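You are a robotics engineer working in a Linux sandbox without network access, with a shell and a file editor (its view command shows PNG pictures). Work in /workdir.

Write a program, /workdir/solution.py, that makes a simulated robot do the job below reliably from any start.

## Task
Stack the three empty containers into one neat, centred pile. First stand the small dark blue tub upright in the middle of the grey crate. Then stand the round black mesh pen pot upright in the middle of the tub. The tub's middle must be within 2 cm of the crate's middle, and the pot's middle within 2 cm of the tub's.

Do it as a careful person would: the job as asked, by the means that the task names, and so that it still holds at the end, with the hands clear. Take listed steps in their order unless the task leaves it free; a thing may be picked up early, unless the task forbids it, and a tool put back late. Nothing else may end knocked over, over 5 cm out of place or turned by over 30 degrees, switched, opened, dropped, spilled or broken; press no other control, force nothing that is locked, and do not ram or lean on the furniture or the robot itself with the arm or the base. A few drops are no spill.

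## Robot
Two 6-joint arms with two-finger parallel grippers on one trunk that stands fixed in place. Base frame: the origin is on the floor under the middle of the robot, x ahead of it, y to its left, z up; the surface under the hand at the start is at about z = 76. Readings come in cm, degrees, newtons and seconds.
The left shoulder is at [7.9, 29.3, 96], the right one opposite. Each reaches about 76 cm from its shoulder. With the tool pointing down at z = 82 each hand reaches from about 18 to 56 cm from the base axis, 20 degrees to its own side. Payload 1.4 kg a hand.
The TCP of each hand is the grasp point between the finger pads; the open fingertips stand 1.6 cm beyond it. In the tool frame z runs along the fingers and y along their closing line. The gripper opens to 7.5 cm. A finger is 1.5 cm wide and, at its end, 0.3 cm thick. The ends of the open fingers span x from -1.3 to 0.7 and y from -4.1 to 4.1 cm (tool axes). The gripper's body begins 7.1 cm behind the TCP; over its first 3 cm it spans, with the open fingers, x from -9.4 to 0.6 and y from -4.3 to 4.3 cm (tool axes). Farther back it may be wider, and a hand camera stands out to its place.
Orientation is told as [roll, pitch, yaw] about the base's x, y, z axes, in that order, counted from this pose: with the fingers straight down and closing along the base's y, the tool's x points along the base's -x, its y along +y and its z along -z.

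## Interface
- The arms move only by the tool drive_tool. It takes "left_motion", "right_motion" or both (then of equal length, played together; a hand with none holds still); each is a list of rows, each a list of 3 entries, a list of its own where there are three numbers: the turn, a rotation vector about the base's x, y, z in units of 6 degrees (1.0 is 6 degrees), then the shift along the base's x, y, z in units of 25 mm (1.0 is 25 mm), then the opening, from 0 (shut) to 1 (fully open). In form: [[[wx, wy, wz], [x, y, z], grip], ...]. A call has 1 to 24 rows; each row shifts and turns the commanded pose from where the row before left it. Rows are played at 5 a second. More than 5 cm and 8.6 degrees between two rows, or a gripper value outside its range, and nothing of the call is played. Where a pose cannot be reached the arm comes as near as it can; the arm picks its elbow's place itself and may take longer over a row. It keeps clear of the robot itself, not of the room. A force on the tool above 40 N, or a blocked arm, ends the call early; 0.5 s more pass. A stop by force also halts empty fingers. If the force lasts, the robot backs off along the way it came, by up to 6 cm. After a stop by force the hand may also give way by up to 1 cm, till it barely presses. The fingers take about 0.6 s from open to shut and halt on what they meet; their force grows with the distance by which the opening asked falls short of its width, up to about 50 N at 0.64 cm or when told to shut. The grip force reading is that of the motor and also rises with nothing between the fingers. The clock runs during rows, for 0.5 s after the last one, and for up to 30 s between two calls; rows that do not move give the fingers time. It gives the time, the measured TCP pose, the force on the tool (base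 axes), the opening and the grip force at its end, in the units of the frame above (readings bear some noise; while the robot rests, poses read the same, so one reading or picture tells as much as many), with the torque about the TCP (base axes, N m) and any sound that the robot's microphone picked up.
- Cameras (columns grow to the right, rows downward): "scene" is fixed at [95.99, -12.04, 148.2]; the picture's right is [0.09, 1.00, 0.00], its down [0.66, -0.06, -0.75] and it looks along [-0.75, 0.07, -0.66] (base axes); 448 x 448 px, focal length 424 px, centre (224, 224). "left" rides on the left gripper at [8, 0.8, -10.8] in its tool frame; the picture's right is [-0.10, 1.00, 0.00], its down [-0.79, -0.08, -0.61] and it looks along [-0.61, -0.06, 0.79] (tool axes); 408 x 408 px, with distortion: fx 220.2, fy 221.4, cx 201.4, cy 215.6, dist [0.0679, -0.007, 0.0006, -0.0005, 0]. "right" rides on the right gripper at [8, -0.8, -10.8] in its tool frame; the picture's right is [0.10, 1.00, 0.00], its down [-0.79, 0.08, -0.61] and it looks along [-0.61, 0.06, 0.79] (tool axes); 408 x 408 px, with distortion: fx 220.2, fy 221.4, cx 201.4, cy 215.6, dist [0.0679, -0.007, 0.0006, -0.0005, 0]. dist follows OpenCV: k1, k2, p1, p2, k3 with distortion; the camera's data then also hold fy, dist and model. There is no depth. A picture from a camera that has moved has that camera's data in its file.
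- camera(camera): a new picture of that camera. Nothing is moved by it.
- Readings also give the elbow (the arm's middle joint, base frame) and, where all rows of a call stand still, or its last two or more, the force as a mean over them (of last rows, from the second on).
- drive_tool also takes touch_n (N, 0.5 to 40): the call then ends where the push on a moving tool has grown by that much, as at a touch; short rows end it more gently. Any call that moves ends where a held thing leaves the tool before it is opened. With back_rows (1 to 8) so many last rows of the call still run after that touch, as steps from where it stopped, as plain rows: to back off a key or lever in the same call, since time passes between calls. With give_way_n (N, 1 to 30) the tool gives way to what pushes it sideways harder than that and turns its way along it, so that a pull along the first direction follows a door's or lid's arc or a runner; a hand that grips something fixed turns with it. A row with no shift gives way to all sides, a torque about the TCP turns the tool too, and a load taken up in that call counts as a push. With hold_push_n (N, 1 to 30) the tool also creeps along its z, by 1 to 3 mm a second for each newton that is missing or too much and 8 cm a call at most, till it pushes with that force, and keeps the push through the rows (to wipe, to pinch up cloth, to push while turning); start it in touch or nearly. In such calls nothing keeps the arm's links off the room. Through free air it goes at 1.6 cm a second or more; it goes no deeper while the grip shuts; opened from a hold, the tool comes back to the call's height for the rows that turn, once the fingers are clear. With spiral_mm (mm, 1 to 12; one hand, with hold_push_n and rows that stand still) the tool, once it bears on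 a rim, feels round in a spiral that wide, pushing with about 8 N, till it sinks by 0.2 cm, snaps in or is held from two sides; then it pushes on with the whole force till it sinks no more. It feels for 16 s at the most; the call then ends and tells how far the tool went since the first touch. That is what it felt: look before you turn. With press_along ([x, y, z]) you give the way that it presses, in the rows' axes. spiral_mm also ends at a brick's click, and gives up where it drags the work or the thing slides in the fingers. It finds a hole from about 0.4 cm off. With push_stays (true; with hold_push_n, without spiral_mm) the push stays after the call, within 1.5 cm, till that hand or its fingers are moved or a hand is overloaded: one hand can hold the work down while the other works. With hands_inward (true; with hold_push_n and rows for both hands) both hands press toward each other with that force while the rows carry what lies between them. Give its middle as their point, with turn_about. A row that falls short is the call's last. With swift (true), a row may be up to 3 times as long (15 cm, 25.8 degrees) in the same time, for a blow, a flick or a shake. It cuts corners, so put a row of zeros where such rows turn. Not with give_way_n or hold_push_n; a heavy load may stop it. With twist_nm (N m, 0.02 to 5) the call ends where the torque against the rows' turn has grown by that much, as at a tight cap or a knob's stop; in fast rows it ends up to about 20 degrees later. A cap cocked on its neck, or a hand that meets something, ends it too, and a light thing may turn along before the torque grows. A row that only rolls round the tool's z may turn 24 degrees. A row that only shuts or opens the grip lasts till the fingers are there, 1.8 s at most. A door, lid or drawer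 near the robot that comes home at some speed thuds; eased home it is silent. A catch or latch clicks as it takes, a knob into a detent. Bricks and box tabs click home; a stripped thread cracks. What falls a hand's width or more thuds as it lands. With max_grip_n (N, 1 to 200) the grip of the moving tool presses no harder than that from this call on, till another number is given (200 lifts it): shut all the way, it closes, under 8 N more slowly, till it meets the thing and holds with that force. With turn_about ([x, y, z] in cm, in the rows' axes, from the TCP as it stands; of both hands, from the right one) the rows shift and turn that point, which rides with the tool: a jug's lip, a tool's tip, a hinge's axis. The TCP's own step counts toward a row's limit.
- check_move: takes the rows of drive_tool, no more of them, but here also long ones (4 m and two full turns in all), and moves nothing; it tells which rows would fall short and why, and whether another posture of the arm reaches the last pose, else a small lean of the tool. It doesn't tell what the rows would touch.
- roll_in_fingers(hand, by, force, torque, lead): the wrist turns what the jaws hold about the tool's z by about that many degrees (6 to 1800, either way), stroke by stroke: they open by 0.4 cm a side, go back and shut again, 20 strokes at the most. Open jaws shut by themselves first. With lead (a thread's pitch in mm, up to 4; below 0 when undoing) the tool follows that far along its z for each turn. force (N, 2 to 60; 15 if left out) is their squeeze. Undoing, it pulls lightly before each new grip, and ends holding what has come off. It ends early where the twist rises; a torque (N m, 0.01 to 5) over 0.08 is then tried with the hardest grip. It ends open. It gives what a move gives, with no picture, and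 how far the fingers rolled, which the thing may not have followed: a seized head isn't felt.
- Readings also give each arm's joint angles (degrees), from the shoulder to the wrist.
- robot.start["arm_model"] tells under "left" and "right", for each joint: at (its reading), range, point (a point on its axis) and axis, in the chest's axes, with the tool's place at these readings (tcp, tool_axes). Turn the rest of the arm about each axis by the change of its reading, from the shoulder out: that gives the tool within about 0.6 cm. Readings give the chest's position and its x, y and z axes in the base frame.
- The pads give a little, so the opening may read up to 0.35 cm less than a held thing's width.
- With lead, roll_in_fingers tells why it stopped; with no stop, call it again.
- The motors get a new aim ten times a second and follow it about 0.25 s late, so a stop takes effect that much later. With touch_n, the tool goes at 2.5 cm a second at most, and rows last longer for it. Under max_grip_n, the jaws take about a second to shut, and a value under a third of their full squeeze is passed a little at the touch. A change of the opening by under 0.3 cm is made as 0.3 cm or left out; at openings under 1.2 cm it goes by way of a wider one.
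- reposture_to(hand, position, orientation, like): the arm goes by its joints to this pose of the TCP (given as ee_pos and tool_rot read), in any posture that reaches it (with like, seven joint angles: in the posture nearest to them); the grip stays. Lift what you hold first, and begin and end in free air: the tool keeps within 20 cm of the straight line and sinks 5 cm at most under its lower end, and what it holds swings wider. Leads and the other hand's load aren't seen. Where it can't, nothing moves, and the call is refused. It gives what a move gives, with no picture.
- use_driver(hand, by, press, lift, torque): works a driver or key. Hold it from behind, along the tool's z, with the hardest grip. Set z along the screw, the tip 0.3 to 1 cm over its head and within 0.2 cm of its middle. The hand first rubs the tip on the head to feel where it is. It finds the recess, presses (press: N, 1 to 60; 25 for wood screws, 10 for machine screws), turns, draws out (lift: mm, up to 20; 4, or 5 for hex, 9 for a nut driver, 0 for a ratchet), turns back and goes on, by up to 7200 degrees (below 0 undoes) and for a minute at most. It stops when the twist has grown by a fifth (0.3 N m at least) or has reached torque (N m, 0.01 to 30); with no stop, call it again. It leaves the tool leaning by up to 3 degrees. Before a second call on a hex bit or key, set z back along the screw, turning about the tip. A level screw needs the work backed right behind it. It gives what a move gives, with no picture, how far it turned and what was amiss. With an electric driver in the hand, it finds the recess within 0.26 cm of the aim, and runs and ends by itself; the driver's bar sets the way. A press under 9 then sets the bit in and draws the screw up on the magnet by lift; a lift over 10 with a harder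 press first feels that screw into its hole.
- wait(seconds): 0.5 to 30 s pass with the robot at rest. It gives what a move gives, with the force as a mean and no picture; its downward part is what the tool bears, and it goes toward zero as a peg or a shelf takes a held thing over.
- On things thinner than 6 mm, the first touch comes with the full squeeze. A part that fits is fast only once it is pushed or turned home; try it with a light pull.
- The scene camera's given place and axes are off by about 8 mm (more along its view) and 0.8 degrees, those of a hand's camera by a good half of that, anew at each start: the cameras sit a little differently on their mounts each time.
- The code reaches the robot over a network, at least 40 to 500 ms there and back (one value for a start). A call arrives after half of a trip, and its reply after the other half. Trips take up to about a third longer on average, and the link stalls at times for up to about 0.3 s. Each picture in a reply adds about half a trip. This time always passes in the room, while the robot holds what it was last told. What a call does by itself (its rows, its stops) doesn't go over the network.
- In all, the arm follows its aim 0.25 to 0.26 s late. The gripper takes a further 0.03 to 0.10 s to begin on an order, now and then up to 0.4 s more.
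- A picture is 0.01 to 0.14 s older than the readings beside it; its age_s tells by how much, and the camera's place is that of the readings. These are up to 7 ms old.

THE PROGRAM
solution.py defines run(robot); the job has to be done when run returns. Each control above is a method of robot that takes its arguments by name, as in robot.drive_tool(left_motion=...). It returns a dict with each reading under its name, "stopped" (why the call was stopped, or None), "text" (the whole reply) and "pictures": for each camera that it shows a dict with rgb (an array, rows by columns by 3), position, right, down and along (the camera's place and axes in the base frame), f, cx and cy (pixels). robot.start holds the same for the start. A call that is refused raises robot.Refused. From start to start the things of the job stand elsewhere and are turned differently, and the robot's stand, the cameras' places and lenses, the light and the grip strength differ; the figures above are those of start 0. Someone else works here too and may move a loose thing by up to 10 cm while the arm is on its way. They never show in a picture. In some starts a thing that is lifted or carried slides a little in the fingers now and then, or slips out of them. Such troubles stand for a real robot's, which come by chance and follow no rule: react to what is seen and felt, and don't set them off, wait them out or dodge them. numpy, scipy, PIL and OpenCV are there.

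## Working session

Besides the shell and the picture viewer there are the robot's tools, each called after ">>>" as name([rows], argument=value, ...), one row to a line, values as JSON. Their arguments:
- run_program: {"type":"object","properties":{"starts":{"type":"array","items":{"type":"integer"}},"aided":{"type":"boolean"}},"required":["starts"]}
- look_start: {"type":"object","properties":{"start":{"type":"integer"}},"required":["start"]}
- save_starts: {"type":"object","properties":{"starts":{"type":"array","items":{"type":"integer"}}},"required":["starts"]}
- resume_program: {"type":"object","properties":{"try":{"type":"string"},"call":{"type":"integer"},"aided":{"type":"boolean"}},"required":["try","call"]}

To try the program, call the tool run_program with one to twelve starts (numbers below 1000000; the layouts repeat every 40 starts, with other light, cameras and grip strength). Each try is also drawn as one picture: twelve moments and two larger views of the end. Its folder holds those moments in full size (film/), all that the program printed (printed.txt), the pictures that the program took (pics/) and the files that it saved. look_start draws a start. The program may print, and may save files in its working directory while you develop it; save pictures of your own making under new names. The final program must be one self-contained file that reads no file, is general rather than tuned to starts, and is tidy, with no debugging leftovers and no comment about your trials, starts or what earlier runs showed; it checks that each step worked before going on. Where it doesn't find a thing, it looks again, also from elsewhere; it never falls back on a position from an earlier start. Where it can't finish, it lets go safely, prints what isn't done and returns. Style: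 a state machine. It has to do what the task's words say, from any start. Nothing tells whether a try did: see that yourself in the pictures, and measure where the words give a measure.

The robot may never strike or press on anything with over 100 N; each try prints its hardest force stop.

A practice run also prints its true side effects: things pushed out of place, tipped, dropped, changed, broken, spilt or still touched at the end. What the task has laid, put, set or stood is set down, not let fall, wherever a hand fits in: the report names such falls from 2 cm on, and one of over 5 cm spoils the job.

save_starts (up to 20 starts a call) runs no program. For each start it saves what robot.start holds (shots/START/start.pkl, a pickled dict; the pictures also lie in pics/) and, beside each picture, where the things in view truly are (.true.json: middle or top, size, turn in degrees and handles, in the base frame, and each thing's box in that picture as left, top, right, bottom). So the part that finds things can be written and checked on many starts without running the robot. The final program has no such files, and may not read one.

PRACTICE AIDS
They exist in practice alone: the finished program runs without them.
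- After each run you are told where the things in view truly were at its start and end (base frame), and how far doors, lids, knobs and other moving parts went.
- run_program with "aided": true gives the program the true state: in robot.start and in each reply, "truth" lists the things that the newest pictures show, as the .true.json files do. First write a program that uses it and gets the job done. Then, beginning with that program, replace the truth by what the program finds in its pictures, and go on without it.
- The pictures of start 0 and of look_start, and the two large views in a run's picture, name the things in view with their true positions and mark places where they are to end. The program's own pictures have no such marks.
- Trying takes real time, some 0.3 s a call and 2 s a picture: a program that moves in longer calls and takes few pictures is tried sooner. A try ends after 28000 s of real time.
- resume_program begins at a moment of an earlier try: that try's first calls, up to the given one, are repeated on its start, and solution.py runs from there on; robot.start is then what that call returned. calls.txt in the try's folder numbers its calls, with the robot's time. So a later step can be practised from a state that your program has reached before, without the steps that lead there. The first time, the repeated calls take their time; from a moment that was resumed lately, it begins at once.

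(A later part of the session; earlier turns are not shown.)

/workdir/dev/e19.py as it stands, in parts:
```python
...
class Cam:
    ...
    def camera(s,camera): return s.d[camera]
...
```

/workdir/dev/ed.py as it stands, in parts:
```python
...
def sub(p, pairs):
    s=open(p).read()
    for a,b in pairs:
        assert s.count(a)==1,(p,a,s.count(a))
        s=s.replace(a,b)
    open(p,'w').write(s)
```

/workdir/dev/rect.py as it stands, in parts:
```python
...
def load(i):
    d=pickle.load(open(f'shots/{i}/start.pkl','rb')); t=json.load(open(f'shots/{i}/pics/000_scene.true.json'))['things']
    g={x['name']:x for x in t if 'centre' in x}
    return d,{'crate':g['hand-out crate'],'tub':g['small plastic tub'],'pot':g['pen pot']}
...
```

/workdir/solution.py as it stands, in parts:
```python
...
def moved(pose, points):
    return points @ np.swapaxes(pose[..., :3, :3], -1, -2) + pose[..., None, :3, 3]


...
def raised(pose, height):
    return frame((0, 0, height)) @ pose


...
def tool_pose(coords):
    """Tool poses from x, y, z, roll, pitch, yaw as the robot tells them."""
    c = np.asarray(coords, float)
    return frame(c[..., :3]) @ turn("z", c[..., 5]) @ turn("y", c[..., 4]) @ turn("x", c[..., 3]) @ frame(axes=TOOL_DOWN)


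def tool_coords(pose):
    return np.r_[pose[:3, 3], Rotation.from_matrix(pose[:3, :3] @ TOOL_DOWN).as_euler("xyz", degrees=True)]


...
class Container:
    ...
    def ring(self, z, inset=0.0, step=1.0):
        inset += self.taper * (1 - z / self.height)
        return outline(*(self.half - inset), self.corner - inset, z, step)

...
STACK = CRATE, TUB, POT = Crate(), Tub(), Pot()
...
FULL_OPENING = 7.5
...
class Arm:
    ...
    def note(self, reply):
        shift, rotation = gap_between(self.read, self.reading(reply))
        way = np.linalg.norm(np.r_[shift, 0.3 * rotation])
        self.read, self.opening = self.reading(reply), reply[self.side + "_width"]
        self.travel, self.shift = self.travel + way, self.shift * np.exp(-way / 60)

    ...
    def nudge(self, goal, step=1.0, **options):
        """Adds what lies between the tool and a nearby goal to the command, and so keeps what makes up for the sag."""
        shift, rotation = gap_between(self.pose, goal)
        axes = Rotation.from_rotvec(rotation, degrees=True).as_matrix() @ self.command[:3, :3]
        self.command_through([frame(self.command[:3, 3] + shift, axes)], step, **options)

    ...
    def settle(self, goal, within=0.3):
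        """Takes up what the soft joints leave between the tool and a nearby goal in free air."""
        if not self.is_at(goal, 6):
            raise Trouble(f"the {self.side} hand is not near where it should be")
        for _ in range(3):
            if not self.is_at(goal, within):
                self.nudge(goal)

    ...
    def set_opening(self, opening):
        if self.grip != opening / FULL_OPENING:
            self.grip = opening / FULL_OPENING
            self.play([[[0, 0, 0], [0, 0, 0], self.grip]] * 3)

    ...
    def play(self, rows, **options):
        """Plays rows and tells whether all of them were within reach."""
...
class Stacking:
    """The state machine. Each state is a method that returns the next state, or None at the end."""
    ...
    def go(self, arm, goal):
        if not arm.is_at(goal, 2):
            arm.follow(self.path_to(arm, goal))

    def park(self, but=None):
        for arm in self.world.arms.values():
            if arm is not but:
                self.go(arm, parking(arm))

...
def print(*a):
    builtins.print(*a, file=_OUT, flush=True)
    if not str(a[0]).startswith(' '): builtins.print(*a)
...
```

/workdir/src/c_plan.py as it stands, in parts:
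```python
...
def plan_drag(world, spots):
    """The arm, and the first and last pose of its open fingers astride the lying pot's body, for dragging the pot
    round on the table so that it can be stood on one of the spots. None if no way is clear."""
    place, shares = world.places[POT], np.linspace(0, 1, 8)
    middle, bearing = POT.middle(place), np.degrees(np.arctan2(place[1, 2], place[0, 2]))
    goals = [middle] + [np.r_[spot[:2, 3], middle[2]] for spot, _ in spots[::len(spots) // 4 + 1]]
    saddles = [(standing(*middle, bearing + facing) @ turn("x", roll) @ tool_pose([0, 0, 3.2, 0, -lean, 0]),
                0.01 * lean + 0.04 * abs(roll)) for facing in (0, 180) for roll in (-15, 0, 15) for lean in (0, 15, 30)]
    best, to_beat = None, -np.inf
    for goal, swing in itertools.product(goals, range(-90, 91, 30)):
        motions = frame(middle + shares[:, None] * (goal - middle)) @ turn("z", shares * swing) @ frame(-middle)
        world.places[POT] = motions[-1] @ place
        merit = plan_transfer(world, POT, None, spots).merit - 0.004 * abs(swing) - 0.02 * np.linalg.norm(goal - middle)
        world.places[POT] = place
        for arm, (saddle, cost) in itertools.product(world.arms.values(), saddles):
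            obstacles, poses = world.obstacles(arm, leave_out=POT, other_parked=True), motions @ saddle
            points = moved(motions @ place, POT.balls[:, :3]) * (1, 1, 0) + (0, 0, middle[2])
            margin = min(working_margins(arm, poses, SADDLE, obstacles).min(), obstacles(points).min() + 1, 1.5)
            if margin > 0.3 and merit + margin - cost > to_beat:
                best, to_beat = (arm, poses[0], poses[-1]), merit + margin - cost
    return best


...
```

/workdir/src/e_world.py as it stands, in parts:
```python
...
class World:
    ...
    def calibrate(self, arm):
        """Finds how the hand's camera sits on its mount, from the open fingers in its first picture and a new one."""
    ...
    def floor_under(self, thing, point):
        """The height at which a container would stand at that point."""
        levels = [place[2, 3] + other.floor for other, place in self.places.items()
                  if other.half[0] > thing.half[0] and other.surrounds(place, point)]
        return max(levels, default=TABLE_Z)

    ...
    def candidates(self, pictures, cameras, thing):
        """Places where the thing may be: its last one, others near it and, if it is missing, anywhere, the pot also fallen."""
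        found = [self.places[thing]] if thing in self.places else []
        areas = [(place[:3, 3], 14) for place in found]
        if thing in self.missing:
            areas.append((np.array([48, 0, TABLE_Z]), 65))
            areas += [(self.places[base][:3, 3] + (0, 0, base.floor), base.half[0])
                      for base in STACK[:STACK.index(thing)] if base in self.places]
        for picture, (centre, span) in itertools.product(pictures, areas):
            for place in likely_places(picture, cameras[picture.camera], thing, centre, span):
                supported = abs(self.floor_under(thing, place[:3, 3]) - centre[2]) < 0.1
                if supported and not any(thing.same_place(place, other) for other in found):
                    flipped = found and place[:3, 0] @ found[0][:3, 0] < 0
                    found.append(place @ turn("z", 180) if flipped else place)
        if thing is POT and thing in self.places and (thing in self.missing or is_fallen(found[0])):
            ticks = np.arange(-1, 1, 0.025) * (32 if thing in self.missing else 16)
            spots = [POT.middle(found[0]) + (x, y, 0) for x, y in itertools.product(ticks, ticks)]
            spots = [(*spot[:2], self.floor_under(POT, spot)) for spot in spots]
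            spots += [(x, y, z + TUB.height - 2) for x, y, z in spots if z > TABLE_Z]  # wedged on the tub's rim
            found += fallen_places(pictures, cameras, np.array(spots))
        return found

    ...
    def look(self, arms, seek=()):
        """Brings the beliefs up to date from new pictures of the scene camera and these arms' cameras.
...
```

```bash
cd /workdir && cp solution_v6_11of12.py solution.py && f(){ sed -n '/DROP/,$p' runs/033_start$1/dbg.txt | grep -v "^   path" | sed -E 's/ c\[[^]]*\](e\[[^]]*\])? t\[[^]]*\](e\[[^]]*\])?//; s/ [slr][ct][0-9.]+\/[0-9]+//g' | cut -c1-200; }; echo 253; f 253 | grep -E "look|==|plan|DROP" | head -24; echo 258; f 258 | grep -E "look|plan|DROP|grasp:|lift:" | head -34; echo 259; f 259 | grep -B14 -A3 "fell short"; echo 252; f 252 | grep look | head -10
```

```text
253
DROP [39.6, -19.8, 105.4] [-0.1, -1.2, 0.0]
 == recover t166.5 cpu97
  look15 ['c', 't', 'p'] miss[] p[41.4, -16.2, 82.1]e[0.4, -0.0, 0.0] h[-0.2, -0.3, -0.4][-1.6, 1.6, -2.0] sp0.60/198 rp0.49/173 24.4s 
 == decide t171.6 cpu121
   plan right pot->None merit 2.51 margin 2.50 grip[3.6, -1.3, 7.2] [45.0, -17.5, 84.4, 0.0, 0.0, 90.0] [36.0, -34.9, 83.2, 0.0, 0.0, 60.0]
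 == approach t171.6 cpu123
  look16 ['p'] miss[] p[41.4, -16.2, 82.1]e[0.4, 0.0, 0.0] h[0.1, -0.3, -0.5][-1.7, -0.8, -1.3] sp0.54/129 rp0.57/90 3.2s 
  look17 ['p'] miss[] p[41.3, -16.2, 82.1]e[0.3, -0.0, 0.0] h[0.1, -0.5, -0.5][-1.6, -0.8, -1.1] sp0.58/94 rp0.61/69 3.1s 
 == grasp t207.6 cpu129
  look18 ['p'] miss[] p[41.3, -16.3, 82.1]e[0.3, -0.1, 0.0] h[-0.1, -0.5, -0.5][-1.9, -0.1, -1.4] sp0.79/26 2.5s 
 == lift t219.0 cpu132
  look19 [] miss[] p[41.4, -16.2, 84.2]e[0.3, -0.0, 0.0]tilt4/6 h[0.1, -0.4, -0.5][-1.7, -0.9, -1.1] sp0.48/32 rp0.56/27 3.5s hold[-0.0, -0.2, -0.1, 0.1, 3.9, 0.4]
 == carry t220.5 cpu135
 == recover t232.9 cpu136
  look20 ['c', 't', 'p'] miss[] p[50.4, -31.5, 80.0]e[0.2, -0.2, 0.1]tilt91/91 h[-0.3, 0.0, -0.2][-2.1, 1.4, -1.8] sp0.75/170 rp0.65/198 22.6s 
 == decide t239.4 cpu159
 == drag t239.4 cpu175
  look21 ['p'] miss[] p[50.4, -31.4, 80.0]e[0.2, -0.1, 0.1]tilt90/91 h[-0.2, 0.1, -0.1][-0.9, 0.3, -1.3] sp0.75/141 rp0.58/198 11.2s 
  look22 ['p'] miss[] p[30.1, -34.7, 79.7]e[0.1, -0.3, -0.3]tilt91/90 h[0.0, 0.2, -0.1][-1.2, 4.0, -1.5] sp0.79/131 rp0.71/195 10.4s 
 == decide t303.1 cpu197
   plan right pot->None merit 1.84 margin 3.00 grip[-2.0, 3.0, 8.7] [33.3, -38.3, 81.6, 46.3, 27.2, -63.2] [30.2, -30.3, 84.7, -0.0, -55.0, 70.0]
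 == approach t303.1 cpu198
  look23 ['p'] miss[] p[29.7, -34.8, 79.5]e[-0.3, -0.4, -0.5]tilt91/90 h[0.7, -0.2, -0.2][-2.2, 3.5, -0.6] sp0.66/164 rp0.62/177 11.1s 
  look24 ['p'] miss[] p[29.8, -34.8, 79.5]e[-0.2, -0.4, -0.5]tilt91/90 h[0.7, -0.2, -0.2][-2.4, 3.5, -0.3] sp0.66/160 rp0.57/180 11.6s 
258
DROP [38.4, -22.5, 106.4] [-0.8, 0.9, 0.0]
  look16 ['c', 't', 'p'] miss[] p[39.2, -16.4, 82.1]e[0.6, -0.3, 0.0] h[0.7, -0.4, -0.2][-0.6, 2.5, 1.6] sp0.54/166 rp0.48/162 26.4s 
   plan right pot->None merit 2.52 margin 2.18 grip[3.6, -1.0, 7.2] [42.8, -17.4, 84.4, 0.0, -5.0, 89.6] [37.6, -33.1, 83.2, 0.0, -5.0, 90.0]
  look17 ['p'] miss[] p[39.5, -16.1, 82.1]e[0.9, -0.0, 0.0] h[0.7, -0.7, -0.1][-2.4, 0.2, 2.1] sp0.50/134 rp0.53/52 3.2s 
  look18 ['p'] miss[] p[39.4, -16.1, 82.1]e[0.8, -0.0, 0.0] h[0.6, -0.8, -0.3][-2.0, 0.4, 2.4] sp0.61/95 rp0.54/41 3.1s 
  look19 ['p'] miss[] p[35.3, -6.0, 82.1]e[-3.3, 10.1, 0.0] h[0.5, -1.0, -0.3][-2.0, 0.7, 2.3] sp0.41/118 2.5s 
grasp: the pot is not between the fingers
  look20 ['c', 't', 'p'] miss[] p[39.3, -16.2, 82.1]e[0.7, -0.1, 0.0] h[0.4, -0.6, -0.5][0.2, 2.1, 1.3] sp0.53/166 rp0.53/198 10.5s 
   plan right pot->None merit 2.51 margin 2.50 grip[3.6, -1.3, 7.2] [42.9, -17.5, 84.4, 0.0, 0.0, 90.0] [36.5, -35.0, 83.2, 0.0, 0.0, 60.0]
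  look21 ['p'] miss[] p[39.5, -16.1, 82.1]e[0.9, -0.0, 0.0] h[0.7, -0.6, -0.3][-2.6, 0.1, 2.0] sp0.53/130 rp0.46/83 3.0s 
  look22 ['p'] miss[] p[39.4, -16.1, 82.1]e[0.8, 0.0, 0.0] h[0.6, -0.7, -0.5][-2.4, 0.3, 2.1] sp0.58/93 rp0.59/50 3.4s 
  look23 ['p'] miss[] p[28.1, -7.5, 82.1]e[-10.5, 8.6, 0.0] h[0.6, -1.0, -0.2][-2.6, 0.1, 2.2] sp0.66/42 rp0.21/13 1.9s 
grasp: the pot is not between the fingers
  look24 ['c', 't', 'p'] miss[] p[39.3, -16.2, 82.1]e[0.7, -0.1, 0.0] h[0.2, -0.5, -0.3][0.5, 2.5, 1.8] sp0.53/166 rp0.53/172 9.6s 
   plan right pot->None merit 2.51 margin 2.50 grip[3.6, -1.3, 7.2] [43.0, -17.4, 84.4, 0.0, 0.0, 90.0] [36.5, -35.0, 83.2, 0.0, 0.0, 60.0]
  look25 ['p'] miss[] p[39.5, -16.1, 82.1]e[0.9, 0.0, 0.0] h[0.7, -0.6, -0.3][-2.6, 0.1, 2.1] sp0.53/126 rp0.49/71 2.2s 
  look26 ['p'] miss[] p[39.4, -16.0, 82.1]e[0.8, 0.1, 0.0] h[0.6, -0.7, -0.5][-2.5, 0.3, 2.2] sp0.57/91 rp0.58/48 2.6s 
  look27 ['p'] miss[] p[35.2, -6.0, 82.1]e[-3.4, 10.1, 0.0] h[0.7, -0.8, -0.2][-1.9, 0.3, 2.4] sp0.42/113 2.9s 
grasp: the pot is not between the fingers
  look28 ['c', 't', 'p'] miss[] p[39.3, -16.1, 82.1]e[0.7, -0.0, 0.0] h[0.3, -0.5, -0.5][0.3, 2.1, 1.3] sp0.52/167 rp0.54/198 10.1s 
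   plan right pot->None merit 2.51 margin 2.50 grip[3.6, -1.3, 7.2] [42.9, -17.4, 84.4, 0.0, 0.0, 90.0] [36.5, -35.0, 83.2, 0.0, 0.0, 60.0]
  look29 ['p'] miss[] p[39.5, -16.1, 82.1]e[0.9, 0.0, 0.0] h[0.7, -0.5, -0.2][-2.5, 0.1, 1.9] sp0.54/128 rp0.48/82 2.8s 
  look30 ['p'] miss[] p[39.4, -16.0, 82.1]e[0.8, 0.1, 0.0] h[0.6, -0.6, -0.4][-2.2, 0.3, 2.2] sp0.61/90 rp0.60/47 2.3s 
  look31 ['p'] miss[] p[33.4, -7.4, 82.1]e[-5.2, 8.7, 0.0] h[0.8, -0.8, -0.4][-2.0, 0.8, 2.5] sp0.42/88 rp0.84/7 2.2s 
grasp: the pot is not between the fingers
  look32 ['c', 't', 'p'] miss[] p[39.3, -16.1, 82.1]e[0.7, -0.0, 0.0] h[0.2, -0.4, -0.4][0.4, 2.2, 1.5] sp0.53/166 rp0.53/190 8.9s 
   plan right pot->None merit 2.51 margin 2.50 grip[3.6, -1.3, 7.2] [42.9, -17.4, 84.4, 0.0, 0.0, 90.0] [36.5, -35.0, 83.2, 0.0, 0.0, 60.0]
  look33 ['p'] miss[] p[39.4, -16.0, 82.1]e[0.8, 0.1, 0.0] h[0.7, -0.5, -0.2][-2.5, 0.1, 2.0] sp0.54/126 rp0.50/74 3.3s 
  look34 ['p'] miss[] p[39.4, -16.0, 82.1]e[0.8, 0.1, 0.0] h[0.6, -0.6, -0.4][-2.4, 0.3, 2.1] sp0.59/93 rp0.60/48 2.9s 
  look35 ['p'] miss['p'] h[0.7, -0.8, -0.2][-1.9, 0.3, 2.4] 2.0s 
  look36 [] miss[] p[39.0, -15.8, 84.2]e[0.6, -0.1, -0.2]tilt4/4 h[0.8, -0.7, -0.4][-2.0, 0.5, 2.3] sp0.41/37 rp0.51/21 3.2s hold[-0.2, -0.1, -0.1, -0.5, -4.7, 0.1]
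lift: the pot is not in the fingers
  look37 ['c', 't'] miss[] p[39.3, -15.6, 88.1]e[0.8, -0.0, 0.1]tilt4/4 h[0.7, -0.6, -0.4][-2.3, 0.2, 2.3] sp0.58/47 rp0.58/84 9.3s hold[-0.4, -0.3, -0.3, -2.0, -1.0, 0.7]
  look38 [] miss[] p[33.2, -31.6, 84.2]e[0.6, 0.0, -0.1]tilt12/11 h[0.4, 0.3, -0.3][-1.7, 1.8, 0.5] sp0.73/63 rp0.63/126 3.4s hold[0.2, -0.1, -0.5, -4.7, 9.8, 0.6]
259
    #99 r n5 [37.4, -62.5, 86.1] [60.6, 17.2, -69.6] F[-2.1, 7.2, 2.5] w3.59 t278.1 
  look21 ['p'] miss['p'] TRUE[43.2, -56.3, 80.0]tilt90yaw-14.0 h[-0.0, 0.2, -0.1][0.2, 3.9, -0.7] 7.6s 
 == decide t278.1 cpu176
 == search t278.1 cpu176
    #102 r n24 [37.9, -29.4, 102.1] [15.4, -6.9, -9.7] F[1.0, -0.3, -1.8] w3.59 t292.2 
    #103 r n11 [39.4, -13.4, 105.6] [-5.6, -19.5, 24.0] F[-6.1, -5.0, -5.2] w3.59 t295.1 
    #104 r n3 [39.4, -13.4, 105.6] [-5.7, -19.5, 24.1] F[-3.7, -2.3, -3.4] w7.49 t296.7 
  look22 ['p'] miss[] p[44.2, -56.4, 80.3]e[1.0, -0.1, 0.3]tilt91/90 h[0.5, -1.3, -0.8][-0.2, 4.4, -2.1] sp0.78/107 9.4s 
 == decide t296.7 cpu186
   plan right pot->None merit 1.94 margin 3.00 grip[-2.5, 2.6, 8.4] [45.7, -60.5, 82.7, 58.1, 25.5, -72.3] [36.3, -39.5, 84.4, 0.0, -50.0, 50.0]
 == approach t296.7 cpu186
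    #107 r n3 [39.4, -13.4, 105.7] [-5.7, -19.6, 24.1] F[-0.5, 0.2, 0.8] w3.59 t308.4 
    #108 r n24 [36.8, -48.2, 92.6] [33.6, 12.4, -46.5] F[-5.3, 5.9, -1.3] w3.59 t314.1 
    #109 r n9 [37.9, -60.8, 86.9] [51.3, 23.9, -74.0] F[0.3, -1.3, 1.2] w3.59 t316.6 
approach: the right arm fell short
 == recover t316.6 cpu187
    #110 r n7 [34.1, -64.3, 89.9] [51.9, 23.0, -74.3] F[-0.5, 8.3, -0.8] w3.59 t318.6  right hand out of reach, approached as far as the arm can: row 7 (row 7: joint 4 at its end (1 is at the shoulder
    #111 r n20 [38.7, -47.6, 105.8] [1.1, -20.9, -33.2] F[0.3, -0.5, -1.0] w3.59 t323.6 
252
  look21 ['c', 't', 'p'] miss['p'] TRUE[44.5, -64.8, 80.0]tilt90yaw175.0 h[0.5, -0.1, 0.7][-1.3, 0.3, 0.3] 21.3s 
  look22 ['p'] miss['p'] TRUE[44.5, -64.8, 80.0]tilt90yaw175.0 h[0.1, -0.8, 0.3][0.7, -4.3, -1.6] 14.0s 
  look23 ['p'] miss['p'] h[0.5, -0.0, 0.2][-0.9, 0.0, 0.4] 13.4s 
  look24 ['p'] miss['p'] h[0.0, -0.5, 0.1][0.5, -4.2, -1.4] 8.4s 
  look25 ['p'] miss['p'] TRUE[44.5, -64.8, 80.0]tilt90yaw175.0 h[0.4, -0.1, 0.3][-1.3, -1.1, -0.5] 12.1s 
  look26 ['p'] miss['p'] TRUE[44.5, -64.8, 80.0]tilt90yaw175.0 h[0.5, -0.3, 0.6][1.0, -3.9, -1.4] 12.6s 
  look27 ['p'] miss['p'] TRUE[44.5, -64.8, 80.0]tilt90yaw175.0 h[0.4, -0.2, 0.3][-1.2, -0.3, 0.3] 12.7s 
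  look28 ['p'] miss['p'] h[0.3, -0.2, 0.3][1.0, -3.9, -1.4] 9.1s 
  look29 ['p'] miss['p'] TRUE[44.5, -64.8, 80.0]tilt90yaw175.0 h[0.2, -0.1, 0.1][-1.2, -0.3, 0.3] 11.6s 
  look30 ['c', 't', 'p'] miss['p'] TRUE[44.5, -64.8, 80.0]tilt90yaw175.0 h[0.2, -0.1, 0.2][1.0, -3.9, -1.4] 10.0s 
```

```bash
cd /workdir && PYTHONPATH=dev python - <<'EOF'
from ed import sub
sub('src/e_world.py',[("""                supported = abs(self.floor_under(thing, place[:3, 3]) - centre[2]) < 0.1
""","""                foot = moved(place, thing.ring(0, 1.0, 2.0)[0])
                supported = all(abs(self.floor_under(thing, point) - centre[2]) < 0.1 for point in foot)
"""),
("ticks = np.arange(-1, 1, 0.025) * (32 if thing in self.missing else 16)","ticks = np.arange(-40, 40, 0.8) if thing in self.missing else np.arange(-14, 14, 0.5)"),
])
sub('src/c_plan.py',[("for lean in (0, 15, 30)]","for lean in (0, 15, 30, 45)]")])
EOF
python - <<'EOF'
import sys; sys.path.insert(0,'/workdir/dev')
from lib import *
for t in STACK: print(t.name, len(t.ring(0,1.0,2.0)[0]), t.ring(0,1.0,2.0)[0][:3])
EOF
sed -n '/DROP/,$p' runs/033_start250/dbg.txt | cut -c1-220 | head -10
cat > dev/t_wedge.py <<'EOF'


# ---- development experiment: lift the lying pot wedged between the open fingers
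import pickle
START = '033_start250'
def run(robot):
    class R:
        Refused = robot.Refused; start = pickle.load(open(f'/workdir/runs/{START}/log.pkl', 'rb'))[0][2]
        def __getattr__(s, n): return getattr(robot, n)
    job = Stacking(R()); w = job.world; r = robot.wait(seconds=0.5)
    for a in w.arms.values(): a.note(r); a.command = a.read; a.grip = a.opening / 7.5
    job.park()
    for a in w.arms.values(): a.set_opening(FULL_OPENING); w.calibrate(a)
    arm = w.arms['right']; w.look(w.arms.values(), [CRATE, TUB])
    def tell(tag):
        o = robot.camera(camera='right'); r = robot.wait(seconds=0.5)
        t = [x for x in o['truth'] if x['name'] == 'pen pot']
        print(tag, tool_coords(arm.pose).round(1).tolist(), r['right_width'], r['right_gripper_force'], r['right_contact_force'], t and {k: t[0].get(k) for k in ('centre', 'tilt', 'yaw')}, r['t'])
    off = w.places[CRATE][:3, 3] - (42, -7, 76)
    c = np.array([43.2, -1.8, 81.5]) + off
    grip = tool_pose([*(c + (0, 0, 2.4)), 0, 0, 90])
    for force in (4, 8, 14):
        job.go(arm, raised(grip, 7)); w.look([arm]); arm.settle(raised(grip, 4)); arm.nudge(raised(grip, 1.0), step=0.5); tell('down')
        arm.play([[[0, 0, 0], [0, 0, 0], 1.0]] * 10, hold_push_n=force, press_along=[0, 0, -1]); tell(f'pressed {force}')
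        arm.play([[[0, 0, 0], [0, 0, .4], 1.0]] * 4); arm.command = arm.read; tell('up'); robot.wait(seconds=10); tell('waited')
        arm.play([[[0, 0, 0], [0, 0, -.4], 1.0]] * 2); tell('lowered')
        for i in range(3): arm.play([[[0, 0, 0], [0, 0, 0.03], 0.75]] * 12); tell('squeezed')
        arm.play([[[0, 0, 0], [0, 0, .5], .75]] * 4); arm.play([[[0, 0, 0], [0, 0, 0], 1.0]] * 2); arm.command = arm.read; tell('off')
EOF
cat src/*.py dev/t_wedge.py > solution.py
```

```text
crate 66 [[ 19.00 -12.00   0.00]
 [ 19.00 -10.00   0.00]
 [ 19.00  -8.00   0.00]]
tub 26 [[ 8.93 -3.26  0.00]
 [ 8.93 -1.09  0.00]
 [ 8.93  1.09  0.00]]
pot 8 [[ 2.77  1.15  0.00]
 [ 1.15  2.77  0.00]
 [-1.15  2.77  0.00]]
DROP [39.7, -27.8, 106.7] [0.7, -1.0, 0.0]
    #62 r n4 [39.6, -27.8, 106.7] [0.7, -19.5, 30.7] F[-4.7, -0.5, -3.9] w1.85 t164.3 
carry: the held thing left the tool (harness)
 == recover t164.3 cpu92
    #63 r n3 [39.6, -27.8, 106.8] [0.9, -19.4, 30.7] F[-4.1, -0.1, -3.2] w2.26 t165.6 
   path n5 margin 11.35 start 12.1 mid 11.6 spare 2.5 3.2 top 107 to [31.9, -24.9, 106.0, 0.0, -18.0, 11.2] 0.0s
    #64 r n5 [32.0, -25.0, 105.8] [1.4, -19.3, 13.3] F[4.9, -0.4, 3.8] w2.26 t167.3 
    #65 r n3 [32.0, -25.0, 105.8] [1.5, -19.3, 13.1] F[1.7, -0.4, 0.9] w7.49 t169.0 
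  look15 ['c', 't', 'p'] miss[] c[42.1, -7.1, 84.5]e[0.1, -0.1, 0.0] t[42.3, -6.5, 81.8]e[0.3, -0.0, 0.0] p[43.4, -1.9, 81.7]e[0.2, -0.1, 0.2]tilt91/90 h[-0.2, -0.1, -0.1][1.3, -0.1, 2.7] sc0.73/337 st0.74/134 sp0.60/106
 == decide t169.0 cpu118
```

>>> resume_program(try="033_start250", call=65, aided=true)

```text
start 250: the program crashed; ended at 178 s after 10 calls; force stops 0; side effects: pens tipped; pens was dropped, not set down; picture: runs/034_start250/film.png
truly, at the start (base frame, cm): small plastic tub middle [39.0, 24.0, 80.5], turned 0.0 degrees; crate top [42.0, -7.0, 77.2], turned -90.0 degrees; pen pot middle [33.0, -37.0, 80.9], turned -90.0 degrees; small plastic tub top [39.0, 24.0, 76.3], turned 0.0 degrees; hand-out crate middle [42.0, -7.0, 84.5], turned -90.0 degrees; packing card middle [45.0, -46.0, 76.0], turned -86.0 degrees
truly, at the end (base frame, cm): small plastic tub middle [42.0, -6.5, 81.7], turned -91.0 degrees; crate top [42.0, -7.0, 77.2], turned -90.0 degrees; pen pot middle [43.2, -1.8, 81.5], turned 0.0 degrees; small plastic tub top [42.0, -6.5, 77.5], turned -91.0 degrees; packing card middle [45.0, -46.0, 76.0], turned -86.0 degrees; hand-out crate middle [42.0, -7.0, 84.5], turned -90.0 degrees; rubber stamp middle [39.0, -65.0, 79.9], turned -80.0 degrees
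Traceback (most recent call last):
  File "solution.py", line 1400, in run
    job.go(arm, raised(grip, 7)); w.look([arm]); arm.settle(raised(grip, 4)); arm.nudge(raised(grip, 1.0), step=0.5); tell('down')
    ~~~~~~^^^^^^^^^^^^^^^^^^^^^^
  File "solution.py", line 1078, in go
    arm.follow(self.path_to(arm, goal))
               ~~~~~~~~~~~~^^^^^^^^^^^
  File "solution.py", line 1074, in path_to
    return plan_path(arm, goal, balls, self.world.obstacles(arm))
  File "solution.py", line 500, in plan_path
    raise Trouble(f"no clear way for the {arm.side} arm")
<run_path>.Trouble: no clear way for the right arm
```

```bash
cd /workdir && cp solution_v6_11of12.py solution.py && ls -la . src dev && wc -l src/*.py solution_v6_11of12.py
```

```text
.:
total 324
drwxr-xr-x  15 agent agent  4096 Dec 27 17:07 .
drwxr-xr-x  22 root  root   4096 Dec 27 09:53 ..
drwxr-xr-x   2 agent agent  4096 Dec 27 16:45 __pycache__
drwxr-xr-x   2 agent agent  4096 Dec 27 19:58 dev
drwxr-xr-x   2 agent agent  4096 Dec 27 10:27 pics
drwxr-xr-x 208 agent agent 12288 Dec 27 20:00 runs
drwxr-xr-x  81 agent agent  4096 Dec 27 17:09 shots
-rw-r--r--   1 agent agent 63014 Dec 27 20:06 solution.py
-rw-r--r--   1 agent agent 62562 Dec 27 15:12 solution_v4_24of24.py
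-rw-r--r--   1 agent agent 62926 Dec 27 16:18 solution_v5_12of12.py
-rw-r--r--   1 agent agent 63014 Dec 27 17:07 solution_v6_11of12.py
drwxr-xr-x   2 agent agent  4096 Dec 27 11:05 src
drwxr-xr-x   2 agent agent  4096 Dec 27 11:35 src_v1
drwxr-xr-x   2 agent agent  4096 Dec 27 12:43 src_v2
drwxr-xr-x   2 agent agent  4096 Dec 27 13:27 src_v3
drwxr-xr-x   2 agent agent  4096 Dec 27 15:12 src_v4
drwxr-xr-x   2 agent agent  4096 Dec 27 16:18 src_v5
drwxr-xr-x   2 agent agent  4096 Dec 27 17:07 src_v6
drwxr-xr-x   3 agent agent  4096 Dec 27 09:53 start0

dev:
total 180
drwxr-xr-x  2 agent agent 4096 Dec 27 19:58 .
drwxr-xr-x 15 agent agent 4096 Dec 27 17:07 ..
-rw-r--r--  1 agent agent 1358 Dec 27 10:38 col.py
-rw-r--r--  1 agent agent  589 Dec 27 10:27 data.py
-rw-r--r--  1 agent agent  664 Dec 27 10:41 e1.py
-rw-r--r--  1 agent agent  809 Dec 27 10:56 e10.py
-rw-r--r--  1 agent agent 1640 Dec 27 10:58 e11.py
-rw-r--r--  1 agent agent 1863 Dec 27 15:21 e12.py
-rw-r--r--  1 agent agent 1022 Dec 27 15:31 e13.py
-rw-r--r--  1 agent agent  249 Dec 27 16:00 e14.py
-rw-r--r--  1 agent agent 1433 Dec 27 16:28 e15.py
-rw-r--r--  1 agent agent  710 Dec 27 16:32 e16.py
-rw-r--r--  1 agent agent  746 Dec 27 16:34 e17.py
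-rw-r--r--  1 agent agent 1560 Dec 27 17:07 e18.py
-rw-r--r--  1 agent agent 2066 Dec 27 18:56 e19.py
-rw-r--r--  1 agent agent 1149 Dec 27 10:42 e2.py
-rw-r--r--  1 agent agent 1764 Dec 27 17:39 e20.py
-rw-r--r--  1 agent agent 1530 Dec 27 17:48 e21.py
-rw-r--r--  1 agent agent 2407 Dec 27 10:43 e3.py
-rw-r--r--  1 agent agent 2285 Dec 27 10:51 e4.py
-rw-r--r--  1 agent agent  771 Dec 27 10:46 e5.py
-rw-r--r--  1 agent agent 1103 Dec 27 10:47 e6.py
-rw-r--r--  1 agent agent 1156 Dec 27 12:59 e7.py
-rw-r--r--  1 agent agent  878 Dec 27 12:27 e8.py
-rw-r--r--  1 agent agent  775 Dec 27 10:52 e9.py
-rw-r--r--  1 agent agent  190 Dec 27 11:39 ed.py
-rw-r--r--  1 agent agent  509 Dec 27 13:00 elb.py
-rw-r--r--  1 agent agent 3328 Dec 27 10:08 kin.py
-rw-r--r--  1 agent agent 1388 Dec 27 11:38 lib.py
-rw-r--r--  1 agent agent  624 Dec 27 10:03 mont.py
-rw-r--r--  1 agent agent 1123 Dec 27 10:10 rect.py
-rw-r--r--  1 agent agent  885 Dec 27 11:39 st.py
-rw-r--r--  1 agent agent  605 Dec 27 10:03 summ.py
-rw-r--r--  1 agent agent  862 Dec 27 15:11 sup.py
-rw-r--r--  1 agent agent 5004 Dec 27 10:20 t_aided.py
-rw-r--r--  1 agent agent 1956 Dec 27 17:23 t_body.py
-rw-r--r--  1 agent agent 4951 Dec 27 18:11 t_debug.py
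-rw-r--r--  1 agent agent 1687 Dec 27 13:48 t_drop.py
-rw-r--r--  1 agent agent 1392 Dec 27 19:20 t_drop2.py
-rw-r--r--  1 agent agent  679 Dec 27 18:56 t_resume.py
-rw-r--r--  1 agent agent 1826 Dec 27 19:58 t_wedge.py
-rw-r--r--  1 agent agent 5856 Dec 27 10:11 v0.py

src:
total 88
drwxr-xr-x  2 agent agent  4096 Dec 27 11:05 .
drwxr-xr-x 15 agent agent  4096 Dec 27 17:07 ..
-rw-r--r--  1 agent agent 10915 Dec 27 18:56 a_geom.py
-rw-r--r--  1 agent agent 10193 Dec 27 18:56 b_arm.py
-rw-r--r--  1 agent agent 10981 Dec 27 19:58 c_plan.py
-rw-r--r--  1 agent agent 13163 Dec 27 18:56 d_see.py
-rw-r--r--  1 agent agent 10916 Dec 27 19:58 e_world.py
-rw-r--r--  1 agent agent 15796 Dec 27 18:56 f_job.py
   242 src/a_geom.py
   197 src/b_arm.py
   193 src/c_plan.py
   223 src/d_see.py
   177 src/e_world.py
   345 src/f_job.py
  1234 solution_v6_11of12.py
  2611 total
```

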